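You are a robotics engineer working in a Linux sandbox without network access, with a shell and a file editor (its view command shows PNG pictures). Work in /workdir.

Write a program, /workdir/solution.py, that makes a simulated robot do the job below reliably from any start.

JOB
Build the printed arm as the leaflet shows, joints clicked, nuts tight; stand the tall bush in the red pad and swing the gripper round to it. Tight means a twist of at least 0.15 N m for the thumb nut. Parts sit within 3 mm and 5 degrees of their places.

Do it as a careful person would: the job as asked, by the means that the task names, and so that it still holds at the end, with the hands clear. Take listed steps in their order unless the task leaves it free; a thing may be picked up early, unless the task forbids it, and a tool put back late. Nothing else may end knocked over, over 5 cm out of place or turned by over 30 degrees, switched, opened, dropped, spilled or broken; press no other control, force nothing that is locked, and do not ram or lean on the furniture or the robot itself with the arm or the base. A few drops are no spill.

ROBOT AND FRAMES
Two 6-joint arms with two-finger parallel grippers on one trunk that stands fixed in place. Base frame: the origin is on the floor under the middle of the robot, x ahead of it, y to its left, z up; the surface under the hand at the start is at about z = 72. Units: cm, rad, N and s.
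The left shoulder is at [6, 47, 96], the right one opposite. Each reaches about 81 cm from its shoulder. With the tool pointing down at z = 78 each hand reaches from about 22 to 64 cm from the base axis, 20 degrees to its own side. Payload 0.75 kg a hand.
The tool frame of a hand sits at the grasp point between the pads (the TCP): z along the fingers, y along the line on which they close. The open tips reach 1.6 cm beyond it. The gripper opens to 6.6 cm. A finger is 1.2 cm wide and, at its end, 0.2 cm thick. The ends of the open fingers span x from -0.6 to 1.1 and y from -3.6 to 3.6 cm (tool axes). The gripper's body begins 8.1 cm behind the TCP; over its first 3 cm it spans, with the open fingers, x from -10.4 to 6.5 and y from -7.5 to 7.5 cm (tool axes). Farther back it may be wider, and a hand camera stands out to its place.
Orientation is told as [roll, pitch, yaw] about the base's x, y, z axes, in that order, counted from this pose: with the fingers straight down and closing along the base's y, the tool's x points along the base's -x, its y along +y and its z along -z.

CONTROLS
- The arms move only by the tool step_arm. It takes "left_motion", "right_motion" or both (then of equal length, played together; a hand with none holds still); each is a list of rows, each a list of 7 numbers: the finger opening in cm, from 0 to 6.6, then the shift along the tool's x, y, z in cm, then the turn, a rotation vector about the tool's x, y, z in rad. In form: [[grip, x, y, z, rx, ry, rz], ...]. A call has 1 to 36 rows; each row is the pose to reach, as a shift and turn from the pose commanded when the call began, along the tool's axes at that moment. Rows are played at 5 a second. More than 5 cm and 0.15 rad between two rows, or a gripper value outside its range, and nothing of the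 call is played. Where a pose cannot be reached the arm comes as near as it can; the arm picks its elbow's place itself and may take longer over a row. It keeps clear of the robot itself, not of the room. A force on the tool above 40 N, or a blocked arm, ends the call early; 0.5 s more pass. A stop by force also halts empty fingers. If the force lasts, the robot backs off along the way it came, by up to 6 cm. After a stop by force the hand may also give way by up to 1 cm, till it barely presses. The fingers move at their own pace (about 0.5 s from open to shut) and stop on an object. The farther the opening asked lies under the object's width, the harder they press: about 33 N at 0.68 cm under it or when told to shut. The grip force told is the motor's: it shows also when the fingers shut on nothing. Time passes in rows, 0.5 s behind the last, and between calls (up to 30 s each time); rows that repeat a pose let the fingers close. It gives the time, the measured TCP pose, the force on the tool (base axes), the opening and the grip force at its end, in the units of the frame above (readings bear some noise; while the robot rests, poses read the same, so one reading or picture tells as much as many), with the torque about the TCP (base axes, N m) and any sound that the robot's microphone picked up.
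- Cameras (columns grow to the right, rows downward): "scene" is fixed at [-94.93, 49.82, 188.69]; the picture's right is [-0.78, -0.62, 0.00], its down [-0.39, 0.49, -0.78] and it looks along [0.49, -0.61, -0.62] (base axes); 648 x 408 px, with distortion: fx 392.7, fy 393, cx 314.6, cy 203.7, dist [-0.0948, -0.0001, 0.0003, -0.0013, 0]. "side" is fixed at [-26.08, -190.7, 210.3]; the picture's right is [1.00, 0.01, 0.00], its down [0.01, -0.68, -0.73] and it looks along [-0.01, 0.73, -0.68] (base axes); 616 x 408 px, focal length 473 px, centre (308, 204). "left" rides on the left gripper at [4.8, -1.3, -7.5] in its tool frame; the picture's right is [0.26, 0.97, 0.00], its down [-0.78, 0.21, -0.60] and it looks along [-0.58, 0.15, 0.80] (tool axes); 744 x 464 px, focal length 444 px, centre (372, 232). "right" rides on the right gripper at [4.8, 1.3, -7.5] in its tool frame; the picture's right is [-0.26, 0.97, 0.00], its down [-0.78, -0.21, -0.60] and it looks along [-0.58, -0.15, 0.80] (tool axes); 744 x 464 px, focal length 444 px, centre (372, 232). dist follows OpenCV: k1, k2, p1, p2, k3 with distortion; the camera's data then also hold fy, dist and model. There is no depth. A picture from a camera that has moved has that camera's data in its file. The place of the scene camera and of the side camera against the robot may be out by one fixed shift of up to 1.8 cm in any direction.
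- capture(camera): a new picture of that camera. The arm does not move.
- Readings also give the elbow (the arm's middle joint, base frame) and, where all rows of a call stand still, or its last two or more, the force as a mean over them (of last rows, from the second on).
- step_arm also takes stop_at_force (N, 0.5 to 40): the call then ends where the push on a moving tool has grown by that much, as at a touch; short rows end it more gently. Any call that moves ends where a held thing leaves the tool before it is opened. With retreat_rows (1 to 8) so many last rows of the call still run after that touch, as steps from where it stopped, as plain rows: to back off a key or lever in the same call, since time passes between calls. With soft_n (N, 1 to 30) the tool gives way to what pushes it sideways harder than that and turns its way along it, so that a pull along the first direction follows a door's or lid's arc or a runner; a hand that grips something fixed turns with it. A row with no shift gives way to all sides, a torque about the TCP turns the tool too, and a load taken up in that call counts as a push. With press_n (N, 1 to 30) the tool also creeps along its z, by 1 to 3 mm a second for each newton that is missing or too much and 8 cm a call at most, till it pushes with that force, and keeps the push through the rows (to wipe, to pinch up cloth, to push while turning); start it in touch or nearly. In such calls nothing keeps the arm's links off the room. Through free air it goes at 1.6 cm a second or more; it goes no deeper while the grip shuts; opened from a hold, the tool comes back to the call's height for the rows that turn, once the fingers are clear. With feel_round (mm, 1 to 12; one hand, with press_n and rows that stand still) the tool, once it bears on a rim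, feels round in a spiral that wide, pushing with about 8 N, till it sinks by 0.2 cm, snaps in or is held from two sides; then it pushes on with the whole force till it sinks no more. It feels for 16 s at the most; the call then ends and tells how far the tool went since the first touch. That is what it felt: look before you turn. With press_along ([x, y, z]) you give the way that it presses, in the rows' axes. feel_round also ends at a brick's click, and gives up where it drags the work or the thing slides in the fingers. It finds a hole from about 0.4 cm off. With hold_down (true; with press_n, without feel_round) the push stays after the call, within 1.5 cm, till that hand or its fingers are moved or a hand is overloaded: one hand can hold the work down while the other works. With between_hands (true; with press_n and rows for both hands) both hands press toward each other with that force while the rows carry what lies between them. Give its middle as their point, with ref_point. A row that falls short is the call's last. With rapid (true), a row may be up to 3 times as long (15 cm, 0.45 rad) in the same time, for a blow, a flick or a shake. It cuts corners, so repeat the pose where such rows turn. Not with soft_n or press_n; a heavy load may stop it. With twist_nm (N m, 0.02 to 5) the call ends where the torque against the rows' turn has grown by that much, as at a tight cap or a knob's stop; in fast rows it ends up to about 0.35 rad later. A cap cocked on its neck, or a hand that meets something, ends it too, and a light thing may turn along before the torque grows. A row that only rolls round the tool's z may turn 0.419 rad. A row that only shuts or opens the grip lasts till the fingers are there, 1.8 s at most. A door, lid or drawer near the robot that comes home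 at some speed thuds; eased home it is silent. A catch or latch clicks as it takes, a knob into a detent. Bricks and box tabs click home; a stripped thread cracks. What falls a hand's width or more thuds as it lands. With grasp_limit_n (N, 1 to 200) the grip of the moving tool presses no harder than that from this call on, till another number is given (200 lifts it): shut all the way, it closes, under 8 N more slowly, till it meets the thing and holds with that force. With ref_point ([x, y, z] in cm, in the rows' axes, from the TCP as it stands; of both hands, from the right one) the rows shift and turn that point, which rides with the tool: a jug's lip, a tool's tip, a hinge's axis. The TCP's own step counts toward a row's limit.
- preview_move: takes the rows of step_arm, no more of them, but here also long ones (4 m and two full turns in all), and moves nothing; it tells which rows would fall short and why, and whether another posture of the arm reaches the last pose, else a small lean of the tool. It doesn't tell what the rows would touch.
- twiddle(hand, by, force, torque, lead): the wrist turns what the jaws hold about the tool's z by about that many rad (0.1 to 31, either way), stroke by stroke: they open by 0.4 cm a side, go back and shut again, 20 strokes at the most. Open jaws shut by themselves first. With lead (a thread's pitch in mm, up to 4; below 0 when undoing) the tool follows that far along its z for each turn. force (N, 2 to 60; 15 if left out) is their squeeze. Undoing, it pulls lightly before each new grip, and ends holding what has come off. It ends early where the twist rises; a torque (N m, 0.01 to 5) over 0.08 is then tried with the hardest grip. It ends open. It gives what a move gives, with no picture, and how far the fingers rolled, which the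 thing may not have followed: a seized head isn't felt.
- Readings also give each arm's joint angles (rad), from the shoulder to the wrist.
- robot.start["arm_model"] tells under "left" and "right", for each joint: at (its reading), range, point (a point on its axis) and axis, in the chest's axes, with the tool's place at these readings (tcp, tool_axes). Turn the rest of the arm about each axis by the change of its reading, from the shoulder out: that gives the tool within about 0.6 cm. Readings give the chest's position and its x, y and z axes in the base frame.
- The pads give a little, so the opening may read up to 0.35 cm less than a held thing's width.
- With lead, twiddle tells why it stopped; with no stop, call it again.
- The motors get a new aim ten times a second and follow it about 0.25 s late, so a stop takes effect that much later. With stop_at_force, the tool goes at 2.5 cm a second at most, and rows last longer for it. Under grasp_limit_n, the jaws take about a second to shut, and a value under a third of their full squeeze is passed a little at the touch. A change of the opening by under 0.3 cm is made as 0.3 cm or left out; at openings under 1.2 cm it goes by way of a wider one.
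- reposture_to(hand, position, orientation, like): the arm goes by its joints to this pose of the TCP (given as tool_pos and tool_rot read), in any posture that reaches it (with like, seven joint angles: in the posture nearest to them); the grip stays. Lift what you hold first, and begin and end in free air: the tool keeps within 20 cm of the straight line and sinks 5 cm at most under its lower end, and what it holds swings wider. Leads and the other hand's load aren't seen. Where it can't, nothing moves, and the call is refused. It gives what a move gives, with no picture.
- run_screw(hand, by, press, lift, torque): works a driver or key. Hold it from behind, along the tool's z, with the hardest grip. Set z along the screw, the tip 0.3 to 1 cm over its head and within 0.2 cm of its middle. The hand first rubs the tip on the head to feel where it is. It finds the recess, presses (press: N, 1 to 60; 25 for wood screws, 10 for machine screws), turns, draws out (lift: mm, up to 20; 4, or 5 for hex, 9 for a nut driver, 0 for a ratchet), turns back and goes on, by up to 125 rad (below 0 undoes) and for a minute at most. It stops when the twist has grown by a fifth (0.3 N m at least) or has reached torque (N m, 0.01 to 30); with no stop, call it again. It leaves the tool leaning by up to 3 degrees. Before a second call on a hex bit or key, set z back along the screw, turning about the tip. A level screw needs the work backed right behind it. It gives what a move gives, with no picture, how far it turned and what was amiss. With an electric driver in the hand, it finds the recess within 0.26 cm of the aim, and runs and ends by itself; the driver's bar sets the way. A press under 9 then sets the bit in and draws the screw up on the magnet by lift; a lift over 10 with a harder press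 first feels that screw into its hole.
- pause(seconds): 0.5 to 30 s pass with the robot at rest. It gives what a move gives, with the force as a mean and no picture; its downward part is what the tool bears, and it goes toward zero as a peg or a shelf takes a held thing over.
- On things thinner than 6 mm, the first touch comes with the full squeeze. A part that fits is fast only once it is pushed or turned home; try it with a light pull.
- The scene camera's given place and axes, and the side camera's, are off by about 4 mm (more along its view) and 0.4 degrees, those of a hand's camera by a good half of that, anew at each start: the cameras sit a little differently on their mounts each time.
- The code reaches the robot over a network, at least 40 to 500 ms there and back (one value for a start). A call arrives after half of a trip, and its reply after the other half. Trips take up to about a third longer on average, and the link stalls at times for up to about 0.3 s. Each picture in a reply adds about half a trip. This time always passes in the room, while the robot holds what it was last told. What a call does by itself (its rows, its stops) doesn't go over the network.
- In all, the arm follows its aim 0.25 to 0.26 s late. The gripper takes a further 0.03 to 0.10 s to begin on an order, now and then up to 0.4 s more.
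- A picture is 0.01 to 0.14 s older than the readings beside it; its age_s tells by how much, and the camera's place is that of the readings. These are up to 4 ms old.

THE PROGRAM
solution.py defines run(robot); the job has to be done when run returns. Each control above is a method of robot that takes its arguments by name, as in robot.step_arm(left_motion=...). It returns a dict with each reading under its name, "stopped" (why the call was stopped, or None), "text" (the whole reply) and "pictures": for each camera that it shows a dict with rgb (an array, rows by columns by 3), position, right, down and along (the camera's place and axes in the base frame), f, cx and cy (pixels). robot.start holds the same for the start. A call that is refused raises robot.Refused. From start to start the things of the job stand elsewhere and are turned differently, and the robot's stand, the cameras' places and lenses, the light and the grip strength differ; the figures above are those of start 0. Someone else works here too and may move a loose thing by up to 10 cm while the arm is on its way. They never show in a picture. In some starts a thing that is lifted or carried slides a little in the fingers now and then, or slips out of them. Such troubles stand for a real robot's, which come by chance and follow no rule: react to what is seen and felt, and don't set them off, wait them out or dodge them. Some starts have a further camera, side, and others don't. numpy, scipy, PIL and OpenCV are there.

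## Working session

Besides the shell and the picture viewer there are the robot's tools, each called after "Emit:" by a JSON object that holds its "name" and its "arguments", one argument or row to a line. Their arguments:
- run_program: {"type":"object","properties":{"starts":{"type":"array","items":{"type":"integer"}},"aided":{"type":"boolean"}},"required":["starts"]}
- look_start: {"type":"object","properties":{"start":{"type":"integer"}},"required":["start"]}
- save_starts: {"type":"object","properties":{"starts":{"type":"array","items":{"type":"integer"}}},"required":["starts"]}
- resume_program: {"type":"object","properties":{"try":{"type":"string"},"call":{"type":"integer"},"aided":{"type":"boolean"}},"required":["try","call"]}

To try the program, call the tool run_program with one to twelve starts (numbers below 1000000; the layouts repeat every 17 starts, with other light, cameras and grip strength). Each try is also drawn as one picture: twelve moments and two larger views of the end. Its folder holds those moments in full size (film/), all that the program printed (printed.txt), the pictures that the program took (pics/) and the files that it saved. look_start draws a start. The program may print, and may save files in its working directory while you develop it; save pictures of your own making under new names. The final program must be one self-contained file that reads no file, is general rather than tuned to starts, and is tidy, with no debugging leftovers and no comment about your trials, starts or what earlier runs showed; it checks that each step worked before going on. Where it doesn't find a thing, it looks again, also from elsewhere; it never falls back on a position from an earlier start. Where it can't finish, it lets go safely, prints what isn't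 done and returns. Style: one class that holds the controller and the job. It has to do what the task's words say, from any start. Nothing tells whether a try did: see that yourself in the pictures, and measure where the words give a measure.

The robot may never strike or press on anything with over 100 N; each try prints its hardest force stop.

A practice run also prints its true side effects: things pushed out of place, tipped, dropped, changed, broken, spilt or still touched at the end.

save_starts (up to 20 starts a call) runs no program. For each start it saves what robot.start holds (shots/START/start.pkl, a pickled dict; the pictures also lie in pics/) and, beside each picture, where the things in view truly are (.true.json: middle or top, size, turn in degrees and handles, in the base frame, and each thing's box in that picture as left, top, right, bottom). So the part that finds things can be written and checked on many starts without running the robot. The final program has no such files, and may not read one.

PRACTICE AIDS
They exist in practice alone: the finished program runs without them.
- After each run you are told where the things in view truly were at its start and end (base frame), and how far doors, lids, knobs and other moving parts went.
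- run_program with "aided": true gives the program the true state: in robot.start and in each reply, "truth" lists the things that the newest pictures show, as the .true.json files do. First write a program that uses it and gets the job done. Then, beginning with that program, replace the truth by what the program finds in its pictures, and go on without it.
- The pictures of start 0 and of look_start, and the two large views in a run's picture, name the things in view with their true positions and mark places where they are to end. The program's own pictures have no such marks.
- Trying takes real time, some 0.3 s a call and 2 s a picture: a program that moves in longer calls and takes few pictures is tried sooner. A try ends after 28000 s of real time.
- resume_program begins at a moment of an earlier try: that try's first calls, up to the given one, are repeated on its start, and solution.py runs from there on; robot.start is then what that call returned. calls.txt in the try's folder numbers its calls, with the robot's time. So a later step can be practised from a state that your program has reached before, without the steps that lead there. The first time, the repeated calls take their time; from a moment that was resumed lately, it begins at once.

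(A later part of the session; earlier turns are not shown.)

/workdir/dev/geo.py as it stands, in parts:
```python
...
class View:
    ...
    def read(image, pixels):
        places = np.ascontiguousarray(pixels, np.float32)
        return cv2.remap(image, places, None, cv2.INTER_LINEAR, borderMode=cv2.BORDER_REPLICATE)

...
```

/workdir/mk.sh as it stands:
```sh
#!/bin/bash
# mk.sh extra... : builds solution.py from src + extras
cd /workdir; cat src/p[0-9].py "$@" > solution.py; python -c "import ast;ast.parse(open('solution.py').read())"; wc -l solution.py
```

```bash
cd /workdir; sed -n 251,480p src/p6.py; cat dev/harness.py dev/main.py dev/t24.py dev/t24b.py
```

```text
                beyond = beyond + sunk if height < 0.04 else 0
                node.local = node.local @ shift(z=-np.clip(height, 0, sunk))
                self.loosen(name, [0, 0, 0.01, 0, 0, 0])
                if staged:
                    self.grip(hand, NUT_OPENING)
                if carried and not helper:
                    self.swivel(carried, 0.4 * carried)
                    self.watch(task)
            else:
                self.swivel(0, 0.1)
            self.jostle(task, 0.5)
            if firm == 2 or beyond > 1.5 * PITCH:
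                break
            self.sweep(hand, poses()[end::-1], rest, None, 1.8, NUT_OPENING)
            rest = (rest + arm.rest) / 2
            off = carry(self.pose(hand), PINCH) - carry(poses()[0], PINCH)
            astray = norm(off) > 0.35 or not end
            self.trace2(task, "back %s firm %d" % ((10 * off).round(1), firm))
            if astray:
                self.glide(hand, shift(z=2) @ self.pose(hand))
        self.glide(hand, shift(z=3) @ self.pose(hand), grip=NUT_OPENING)
        if helper:
            self.leave_column(helper)
        self.loosen(name, [0, 0, 0.1, 0, 0, 0])
        for clamped in ("clamp", "motor") if task.parent == "bracket" else ():
            self.put(clamped, "bracket", self.nodes[clamped].seat, [0.04, 0.04, 0.05, 0.015, 0.015, 0.015])
        self.watch(task)
        self.trace2(task, "looked")
        return (firm == 2 or beyond > 1.5 * PITCH) and self.miss(task)[2] < 0.12

    # -------------------------------------------------------------- swinging the arm

    def swung(self, angle, pose):
        """A pose, turned about the hub's axis."""
        return self.pose("hub") @ turn(angle * Z) @ inverse(self.pose("hub")) @ pose

    def column_grips(self, hand):
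        """The ways in which a hand can hold the column, with their costs and the tool's poses."""
        grasps = [grasp for grasp in grasps_of("column") if grasp.width > 2 and grasp.tilt > 0.9]
        tools = np.array([self.pose("column") @ grasp.pose for grasp in grasps])
        obstacles = self.obstacles(["column"])
        costs = self.ease_at_work(hand, tools, 5.0, obstacles, tools @ shift(z=-APPROACH)) + self.ease(hand, tools, 5.0, obstacles, 0.2, 0.15) / 4
        return [Record(hand=hand, grasp=grasp, tool=tool, cost=cost) for grasp, tool, cost in zip(grasps, tools, costs) if cost < np.inf]

    def take_column(self, grip):
        self.make_way(grip.hand, [grip.tool, grip.tool @ shift(z=-APPROACH)])
        self.travel(grip.hand, grip.tool @ shift(z=-APPROACH), grip.grasp.opening)
        self.watch(Record(name="column", parent="foot"), [grip.hand])
        self.close_on(grip.hand, "column", grip.grasp)
        self.swivel(0, 0.03)

    def leave_column(self, grip):
        self.grip(grip.hand, grip.grasp.opening)
        self.glide(grip.hand, self.pose(grip.hand) @ shift(z=-APPROACH))
        self.swivel(0, 0.02)

    def turning_grip(self, angle):
        """The grip on the column that turns it farthest toward an angle; its span tells how far."""
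        fixed = self.obstacles([name for name in self.things() if self.borne(name)])
        grips, angles = self.column_grips("left") + self.column_grips("right"), np.sign(angle) * np.arange(0, abs(angle) + 0.15, 0.07)
        for grip in grips:
            costs = self.ease(grip.hand, [self.swung(share, grip.tool) for share in angles], 5.0, fixed, 0.5, 0.15)
            grip.span = abs(angles[np.argmax(np.r_[costs[1:], np.inf] == np.inf)])
        if not grips:
            raise RuntimeError("no way to turn the hub")
        return min(grips, key=lambda grip: grip.cost - 20 * grip.span)

    def swing(self, to_go, tolerance, sight=()):
        """Turns the hub by the column till no angle is left to go; sight is what the other camera watches."""
        for _ in range(6):
            grip = self.turning_grip(to_go())
            hand, left = grip.hand, grip.span
            task = Record(hand=hand, name="column", parent="foot", seat=self.between("foot", "column"), eyes=[hand])
            self.trace2(task, "swing %s %.1f w%.1f t%.0f r%.0f span %.0f go %.1f" % (hand, grip.cost, grip.grasp.width, np.degrees(grip.grasp.tilt), grip.grasp.roll, np.degrees(left), np.degrees(to_go())))
            self.travel(OTHER[hand], parked(OTHER[hand]))
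            self.take_column(grip)
            for _ in range(10):
                if sight and abs(to_go()) < 0.15 and len(task.eyes) == 1:
                    self.post(task, *sight)
                self.watch(task)
                if abs(to_go()) < tolerance / 2 or left < 0.02:
                    break
                angle, before = np.clip(to_go() - 0.1 * np.sign(to_go()) * (abs(to_go()) > 0.2), -left, left), self.pose(hand)
                self.glide(hand, self.swung(angle, before))
                turned = twist_of(self.pose(hand) @ inverse(before))[5]
                left -= turned * np.sign(angle)
                self.swivel(turned, 0.015 + 0.05 * abs(turned))
                self.trace2(task, "swung %.1f %.1f go %.1f" % tuple(np.degrees([angle, turned, to_go()])))
            self.leave_column(grip)
            self.watch(task)
            self.trace2(task, "swing left %.1f" % np.degrees(to_go()))
            if abs(to_go()) < tolerance:
                return True
        return False

    def bush_angle(self):
        """How far the hub has to turn to bring the middle of the gripper to the bush."""
        middle = np.mean([carry(self.between("hub", name), [0, -5.5, 0.6]) for name in ("finger 1", "finger 2")], 0)
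        return wrap(bearing(self.between("hub", "bush")[:3, 3]) - bearing(middle))

    # -------------------------------------------------------------- the job

    def spare(self, kind_):
        return [name for name in self.things() if kind_of(name) == kind_ and self.loose(name)]

    def plan(self, step):
        """The best way toward a step: straight to the seat, to a spot on the table from which that
        can be done, or through the other hand."""
        names, grasps = self.spare(step.kind), grasps_of(step.kind)
        seating, turns = {}, {}
        for hand in self.arms:
            seating[hand], turns[hand] = self.seat_costs(hand, names[0], self.pose(step.parent) @ step.seat, step.free)
        picking = {(hand, name): self.pick_costs(hand, name, [self.pose(name)])[0] for hand, name in product(self.arms, names)}
        costs = {(hand, name): cost + seating[hand] for (hand, name), cost in picking.items()}
        hand, name = min(costs, key=lambda key: costs[key].min())
        best = Record(cost=costs[hand, name].min(), name=name, holds=[(hand, np.argmin(costs[hand, name]), None)])
        if best.cost > min(cost.min() for cost in picking.values()) + min(cost.min() for cost in seating.values()) + REGRASP:
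            name = min(picking, key=lambda key: picking[key].min())[1]
            best = min(best, self.plan_aside(name, seating), key=lambda way: way.cost)
        for giver, passes in product(self.arms, (1, 2)) if best.cost == np.inf else ():
            best = min(best, self.plan_passing(name, giver, passes, picking[giver, name], seating), key=lambda way: way.cost)
        if best.cost == np.inf:
            raise RuntimeError(f"no way to hold the {step.kind}")
        best.hand, n, _ = best.holds[-1]
        best.holds = [(hand, grasps[n], pose) for hand, n, pose in best.holds]
        return Record(**{**vars(step), "seat": step.seat @ turns[best.hand][n], **vars(best)})

    def meeting(self, name, grasps):
        """The cost and the best pose of a thing for both hands to hold it at once."""
        left, right = grasps["left"].pose, grasps["right"].pose
        across = unit(right[:3, 2] - left[:3, 2])
        ahead = unit(np.cross(across, np.cross(left[:3, 2] + 0.01 * left[:3, 0], across)))
        inward = inverse(frame(ahead, across, np.cross(ahead, across), (left[:3, 3] + right[:3, 3]) / 2))
        poses = np.array([shift(x, 0, z) @ turn(yaw * Z) @ turn(pitch * Y) @ inward
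                          for (x, z), yaw, pitch in product(((33, 84), (36, 92), (40, 100)), (-0.5, 0, 0.5), np.arange(-3, 3.2, 0.45))])
        body, obstacles = self.nodes[name].kind.body, self.obstacles([name])
        costs = sum(self.ease(hand, poses @ grasp.pose @ shift(z=-back), OPEN, obstacles, spare=0.15) / 2
                    for hand, grasp in grasps.items() for back in (0, APPROACH)) + 0.05 * (poses[:, 2, 3] - 84)
        for grasp in grasps.values():
            lever = np.cross(body.centre - carry(grasp.pose, PINCH), grasp.pose[:3, 1])
            costs += np.abs(poses[:, 2, :3] @ lever)
        costs[np.min([gaps(body, inverse(place) @ poses, other, 3) for other, place in obstacles], 0) < 2.5] = np.inf
        return costs.min(), poses[np.argmin(costs)]

    def plan_passing(self, name, giver, passes, picking, seating):
        """The best way to pass a thing once or twice between the hands on its way to its seat."""
        grasps, hands = grasps_of(kind_of(name)), [giver, OTHER[giver], giver][:passes + 1]
        stages = [picking, np.array([0.5 * grasp.cost + 0.5 * grasp.tilt for grasp in grasps])][:passes] + [seating[hands[-1]]]
        choices = [np.argsort(costs)[:np.sum(costs < np.inf)] for costs in stages]
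        choices[0], choices[-1] = thin(choices[0], 24 // passes), thin(choices[-1], 24 // passes)
        total, best = sum(np.ix_(*[costs[which] for costs, which in zip(stages, choices)])), Record(cost=np.inf)
        for n in range(passes if total.size else 0):
            pair = [[grasps[m] for m in which] for which in choices[n:n + 2]]
            room = apart(*pair) if hands[n] == "left" else apart(*pair[::-1]).T
            crowding = np.where(room > 0, 0.3 / (room + 0.2), np.inf)
            total = total + crowding.reshape([1] * n + list(room.shape) + [1] * (passes - n - 1))
        meeting = lru_cache(None)(lambda left, right: self.meeting(name, {"left": grasps[left], "right": grasps[right]}))
        for flat in thin(np.argsort(total, None)[:min(200, np.sum(total < np.inf))], 24):
            chosen = [which[n] for which, n in zip(choices, np.unravel_index(flat, total.shape))]
            meetings = [meeting(*chosen[n:n + 2][::1 if hands[n] == "left" else -1]) for n in range(passes)]
            cost = total.flat[flat] + sum(cost + REGRASP for cost, _ in meetings)
            if cost < best.cost:
                best = Record(cost=cost, name=name, holds=list(zip(hands, chosen, [None] + [pose for _, pose in meetings])))
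        return best

    def free_spots(self, name):
        """Poses on the table at which a thing lies well clear of all others."""
        sort, obstacles = self.nodes[name].kind, self.obstacles([name])
        middle = shift(*-sort.body.centre * [1, 1, 0]) @ sort.rests[0]
        yaws = [0] if sort.round else np.arange(12) * PI / 6
        poses = np.array([shift(x, y, TABLE) @ turn(yaw * Z) @ middle for x, y, yaw in product(range(30, 51, 5), range(-28, 22, 6), yaws)])
        room = np.min([gaps(sort.body, inverse(place) @ poses, body, 3) for body, place in obstacles], 0)
        return poses[room > 2.5]

    def plan_aside(self, name, seating):
        """The best way to move a thing to a spot from which it can be taken to its seat."""
        spots = self.free_spots(name)
        onward, best = np.full(len(spots), np.inf), Record(cost=np.inf)
        for hand, costs in seating.items():
            which = [n for n in np.argsort(costs)[:12:2] if costs[n] < np.inf]
            onward = np.minimum(onward, np.min(self.pick_costs(hand, name, spots, which) + costs[which], 1, initial=np.inf))
        for hand in self.arms:
            picking = self.pick_costs(hand, name, [self.pose(name)])[0]
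            which, good = np.argsort(picking)[:12], np.argsort(onward)[:60]
            costs = self.pick_costs(hand, name, spots[good], which) + picking[which] + onward[good, None]
            if costs.min(initial=np.inf) < best.cost:
                spot, n = np.unravel_index(np.argmin(costs), costs.shape)
                best = Record(cost=costs.min(), name=name, holds=[(hand, which[n], None)], parent="table",
                              seat=shift(z=-TABLE) @ spots[good[spot]], free=0.3, push=2)
        return best

    def lay(self, task):
        """Carries a held thing to a spot on the table and leaves it there."""
        task.eyes, self.snaps = [task.hand], 0
        self.bring(task)
        self.lower(task, 0.1, patience=2)
        self.press(task, task.push)
        self.release(task)

    def fetch(self, step):
        """Takes up a part for a step and carries it on: to its seat, or to a better spot on the table."""
        self.survey([name for name in NAMES if kind_of(name) == step.kind])
        task = self.plan(step)
        self.trace2(task, "plan %s to %s %.1f %s" % (task.name, task.parent, task.cost, " ".join("%s w%.1f t%.0f r%.0f %s" % (h, g.width, np.degrees(g.tilt), g.roll, "" if p is None else p[:3, 3].round()) for h, g, p in task.holds)))
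        for hand, task.grasp, pose in task.holds:
            self.pick(hand, task.name, task.grasp) if pose is None else self.take_over(hand, task.name, task.grasp, pose)
        self.trace2(task, "picked")
        return task

    def mount(self, step):
        if step.kind in ("black nut", "upper arm", "forearm") and self.hub_angle() < -0.07:
            self.swing(lambda: -self.hub_angle(), 0.04)
        for _ in range(6):
            try:
                task = self.fetch(step)
                if task.parent != "table":
                    if not self.insert(task):
                        raise RuntimeError(f"the {step.kind} doesn't go on")
                    break
                self.lay(task)
            except Setback as setback:
                self.trace3(setback)
                if self.held("left") or self.held("right"):
                    raise
        else:
            raise RuntimeError(f"the {step.kind} couldn't be picked up")
        self.release(task)
        if "nut" in step.kind and not self.tighten(task):
            raise RuntimeError(f"the {step.kind} isn't tight")

# ---------------------------------------------------------------- dev harness
import pickle, time, os, json, traceback
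np.set_printoptions(linewidth=200, suppress=True, precision=2)
class Proxy:
    def __init__(s, robot): s.r=robot; s.n=0; s.t=0; s.start=robot.start; s.Refused=robot.Refused; s.b=None; s.truth=None
    def __getattr__(s, name):
        f=getattr(s.r,name)
        def call(**k):
            s.n+=1; r=f(**k); s.t=r.get('t',s.t)
            if r.get('truth'): s.truth=r['truth']
            extra=[l for l in r['text'].split('\n') if l and not l.startswith(('left_','right_','t:','chest','left joints','right joints','stops so far'))]
            if extra and (name!='capture' or 'heard' in r['text']): s.b.log('   !',name,' | '.join(extra)[:300],[k for k in r if not k.startswith(('left','right')) and k not in('t','text','pictures','stopped','truth','chest position','chest axes')])
            return r
        return call
def overlay(view,results,S=1):
    im=cv2.resize(np.clip(view.rgb,0,255).astype(np.uint8)[:,:,::-1].copy(),None,fx=S,fy=S,interpolation=cv2.INTER_CUBIC)
    for name,r in results:
        if r is None: continue
        px,n,_=edge_terms(view,r.pose,r.edges); o,w=match(view,px,n,1.0)
        for p,ww in zip(px,w): cv2.circle(im,tuple(np.round(((p+.5)*S-.5)*16).astype(int)),14,(255,0,255) if ww>.25 else (0,255,255),-1,cv2.LINE_AA,4)
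        cv2.putText(im,'%s %.2f'%(name,r.score),tuple((np.clip(px.mean(0),[0,12],[650,460])*S).astype(int)),0,0.5,(0,0,255),1,cv2.LINE_AA)
    return im
_view_of=view_of
def view_of(p):
    v=_view_of(p); v.rgb=np.asarray(p['rgb']); v.res=[]; return v
class Dev(ArmBuilder):
    def log(s,*a):
        with open('log.txt','a') as f: print('%d %.0f'%(s.robot.n,s.robot.t),*a,file=f)
    def report(s,view,name,r):
        if r is not None and (not name.endswith('?') or r.taken): view.res.append((name,r))
    def snap(s,hand):
        s.flush(); v=super().snap(hand); v.n=s.robot.n; s.last=v; return v
    def flush(s):
        v=getattr(s,'last',None); s.last=None
        if v is not None and v.res:
            os.makedirs('ov',exist_ok=True); cv2.imwrite('ov/%04d.jpg'%v.n,overlay(v,v.res,2),[1,88])
            with open('fits.txt','a') as f: print(v.n,v.hand,'; '.join('%s %.2f n%d sc%.1f su%.1f'%(n,r.score,len(r.edges),r.scatter,r.surprise) for n,r in v.res),file=f)
    def save(s,tag=''):
        s.flush(); d={k:v for k,v in s.__dict__.items() if k not in('robot','last')}
        d['nodes']={n:Record(**{**v.__dict__,'kind':bool(v.kind)}) for n,v in s.nodes.items()}
        d['arms']={n:Record(**{**a.__dict__,'view':Record(centre=a.view.centre,focus=a.view.focus,size=a.view.size)}) for n,a in s.arms.items()}
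        os.makedirs('ck',exist_ok=True); pickle.dump(d,open('ck/%d.pkl'%s.robot.n,'wb')); s.log('CHECKPOINT',tag)
def dev_builder(robot):
    P=Proxy(robot); cfg=open('/workdir/dev/resume.txt').read().split()
    if cfg and robot.start.get('t',1)>0:
        b=Dev.__new__(Dev); b.__dict__.update(pickle.load(open('/workdir/runs/%s/ck/%s.pkl'%tuple(cfg[:2]),'rb'))); b.robot=P; P.n=int(cfg[1])
        for n,v in b.nodes.items(): v.kind=KINDS[kind_of(n)] if v.kind else None
        b.resumed=True
    else: b=Dev(P); b.resumed=False
    P.b=b
    return b
def _play(s,hand,poses,grip=None,touching=False,**o):
    before=s.arms[hand].joints; r=ArmBuilder.play(s,hand,poses,grip,touching,**o)
    with open('leads.txt','a') as f: print(json.dumps([s.robot.n,hand,bool(touching),len(s.load(hand)),len(poses),list(s.arms[hand].joints),list(s.arms[hand].joints-before),list(s.lead(hand)),list(s.arms[hand].rest)]),file=f)
    return r
Dev.play=_play
def _trace(s,hand,left,side): s.log('     adv %.1f'%(left*10),side*10,'rest',(s.arms[hand].rest*1000).round(0))
Dev.trace=_trace

def _tru(b,near):
    t=min(b.robot.truth,key=lambda t:norm(np.subtract(t['centre'],near))) if b.robot.truth else None
    return '' if not t else '%s y%s t%s'%(t['centre'],t.get('yaw'),t.get('tilt'))
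def _trace2(s,task,tag,r=None):
    extra=''
    if r: extra='F %s'%np.round(r[task.hand+'_force'])
    elif tag in('above','looked','released','leaning'): extra='sd %s hub %.1f %s'%((np.sqrt(np.diag(s.doubt_between(task.parent,task.name)))*[10,10,10,57,57,57]).round(1),np.degrees(twist_of(inverse(HUB_START)@s.between('stand','hub'))[5]),_tru(s,carry(s.pose(task.name),s.nodes[task.name].kind.body.centre)))
    if tag=='picked': extra='open %.2f inhand %s'%(s.arms[task.hand].opening,(twist_of(task.grasp.pose@s.between(task.hand,task.name))*[10,10,10,57,57,57]).round(1))
    if tag.startswith('back'): extra=_tru(s,s.pose(task.name)[:3,3])
    m='' if tag.startswith(('plan','picked')) else (s.miss(task)*[10,10,10,57,57,57]).round(1)
    s.log(' ',tag,m,extra)
    if tag in('picked','released'): s.task=task; s.phase=tag; s.save(tag+' '+task.name)
Dev.trace2=_trace2
def _trace3(s,e): s.log('  SETBACK',e)
Dev.trace3=_trace3
def run(robot):
    b=dev_builder(robot); t0=time.time()
    cfg=dict(l.split('=') for l in open('/workdir/dev/cfg.txt').read().split())
    try:
        if not b.resumed: b.survey(NAMES,True); b.done=0; b.phase=None; b.save('survey')
        b.snaps=0
        for n in ('clamp','motor'):
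            if b.nodes[n].parent=='bracket' and not hasattr(b.nodes[n],'seat'):
                b.nodes[n].seat=min((s.seat@t for s in STEPS for t in twins(n) if s.kind==n),key=lambda S:norm(S-b.between('bracket',n)))
                if b.done>8: b.put(n,'bracket',b.nodes[n].seat,[0.04, 0.04, 0.05, 0.015, 0.015, 0.015])
        if not hasattr(b,'done'): b.done=1; b.phase=None
        if b.phase=='picked' and b.task.parent=='table': b.lay(b.task)
        elif b.phase and b.task.parent!='table':
            task=b.task
            if b.phase=='picked':
                assert b.insert(task); b.release(task)
            if 'nut' in task.name: assert b.tighten(task)
            b.done+=1
        while b.done<int(cfg.get('till',16)):
            if b.done not in eval(cfg.get('skip','()')): b.mount(STEPS[b.done])
            b.done+=1; b.phase=None; b.save('step %d real %.0f'%(b.done,time.time()-t0))
        if b.done==16: b.swing(b.bush_angle,0.015,('bush','finger 1','finger 2')); [b.travel(h,parked(h)) for h in b.arms]
    except Exception: b.log(traceback.format_exc()[-900:])
    b.flush()
# planner feasibility on true layouts
from t22 import *
def world(k):
    st=pickle.load(open('/workdir/shots/%d/start.pkl'%k,'rb')); b=ArmBuilder(Fake(st)); T=truth(k); seen=[]
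    hub=HUBS[k]
    def put(n,x,y,yaw,origin=False):
        s=KINDS[kind_of(n)]; P=turn(np.radians(yaw)*Z)@s.rests[0]; c=carry(P,s.body.centre)*(not origin)
        b.add(n,'table',shift(x-c[0],y-c[1])@P,np.zeros(6),s)
    put('stand',*hub,-90,True); b.add('hub','stand',HUB_START,np.zeros(6),KINDS['hub']); put('leaflet',*LEAF.get(k,(hub[0]+14,-25,-92)),True)
    for n in NAMES:
        for t in T:
            if t['name']==TN.get(kind_of(n)) and not any(norm(np.subtract(t['centre'],c))<.5 for c in seen) and n not in b.nodes:
                seen.append(t['centre']); put(n,*t['centre'][:2],t['yaw'])
    return b
HUBS={k:(52.5,0.5) for k in range(17)}; HUBS.update({7:(57.5,.5),9:(57.5,.5),11:(57.5,.5),14:(52.5,-4.5),16:(52.5,-4.5)})
LEAF={7:(78,-19,-90),8:(66.8,-17,-101),9:(76.6,-17,-86),10:(67.3,-18.5,-86),11:(72.6,-22,-100),12:(67.3,-25,-94),13:(63.8,-22.5,-91),14:(64.9,-22.5,-93),15:(68.2,-28.6,-80),16:(67.2,-27,-100)}
if __name__=='__main__':
  for kd in HANDLES: print(kd,len(grasps_of(kd)),end='; ')
  for k in map(int,sys.argv[1:]):
    b=world(k); used=[]; out=[]; t=time.time()
    for kd,par,seat,free in [(s.kind,s.parent,s.seat,s.free) for s in STEPS]:
        ns=[n for n in b.things() if kind_of(n)==kd and n not in used]
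        if not ns: continue
        n=ns[0]; used.append(n); S=b.pose(par)@seat; G=grasps_of(kd); s=kd+':'
        for h in('left','right'):
            pc=b.pick_costs(h,n,b.pose(n)); sc,_=b.seat_costs(h,n,S,free); i=np.argmin(pc+sc)
            s+=' %s %.1f/%.1f/%.1f'%(h[0],pc.min(),sc.min(),(pc+sc)[i])+('(w%.1f t%d r%d)'%(G[i].width,np.degrees(G[i].tilt),G[i].roll) if (pc+sc)[i]<np.inf else '')
        out.append(s); b.put(n,par,seat,np.zeros(6))
    print('\n',k,'%.0fs'%(time.time()-t),' | '.join(out).replace('inf','-'))
from t24 import *
import os
only=[a for a in sys.argv[1:] if not a.isdigit()]
for k in map(int,[a for a in sys.argv[1:] if a.isdigit()]):
    b=world(k); out=[]; t=time.time()
    for s in STEPS:
        if not b.spare(s.kind): continue
        b.nodes['hub'].local=HUB_START@turn(-HUB_RANGE*Z*(s.kind in os.environ.get('FAR','').split(',')))
        txt=s.kind+':'; name=b.spare(s.kind)[0]
        if not only or s.kind in only:
          try:
            for i in range(3):
                T=b.plan(s); name=T.name; txt+=' %.1f'%T.cost+''.join('%s(w%.1f t%d r%d%s)'%(h[0],g.width,np.degrees(g.tilt),g.roll,'' if p is None else ' @%d'%p[2,3]) for h,g,p in T.holds)
                if T.parent!='table': break
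                txt+='->[%.0f %.0f %.0f]'%(*T.seat[:2,3],np.degrees(bearing(T.seat[:3,0]))); b.put(name,'table',T.seat,np.zeros(6))
          except RuntimeError as e: txt+=' FAIL'
          if 'nut' in s.kind:
            try: h,tl,az=b.strokes_for(name,(b.pose(s.parent)@s.seat)[:3,3]); txt+=' {%s t%d %d..%d}'%(h[0],np.degrees(tl),*np.degrees(az[[0,-1]]))
            except RuntimeError: txt+=' {NONE}'
          out.append(txt)
        b.put(name,s.parent,s.seat,np.zeros(6))
    print(k,'%.0fs'%(time.time()-t),' | '.join(out))
```

```bash
cd /workdir; : > dev/resume.txt; ./mk.sh dev/harness.py dev/main.py; python -c "import ast;ast.parse(open('solution.py').read())"; cp solution.py v/sol035.py; cat dev/lg.sh
```

```text
2065 solution.py
#!/bin/bash
# brief log of a run: lg.sh dir [from call] [to call]
awk -v a=${2:-0} -v b=${3:-99999} '($1+0>=a && $1+0<=b) || /Error/' runs/$1/log.txt | grep -v "adv \|  bear \|lowered\|  end \|  back \|CHECKPOINT [pr]\|^  File\|^    " | sed 's/sd \[[^]]*\] //; s/  */ /g' | cut -c1-${W:-150}
```

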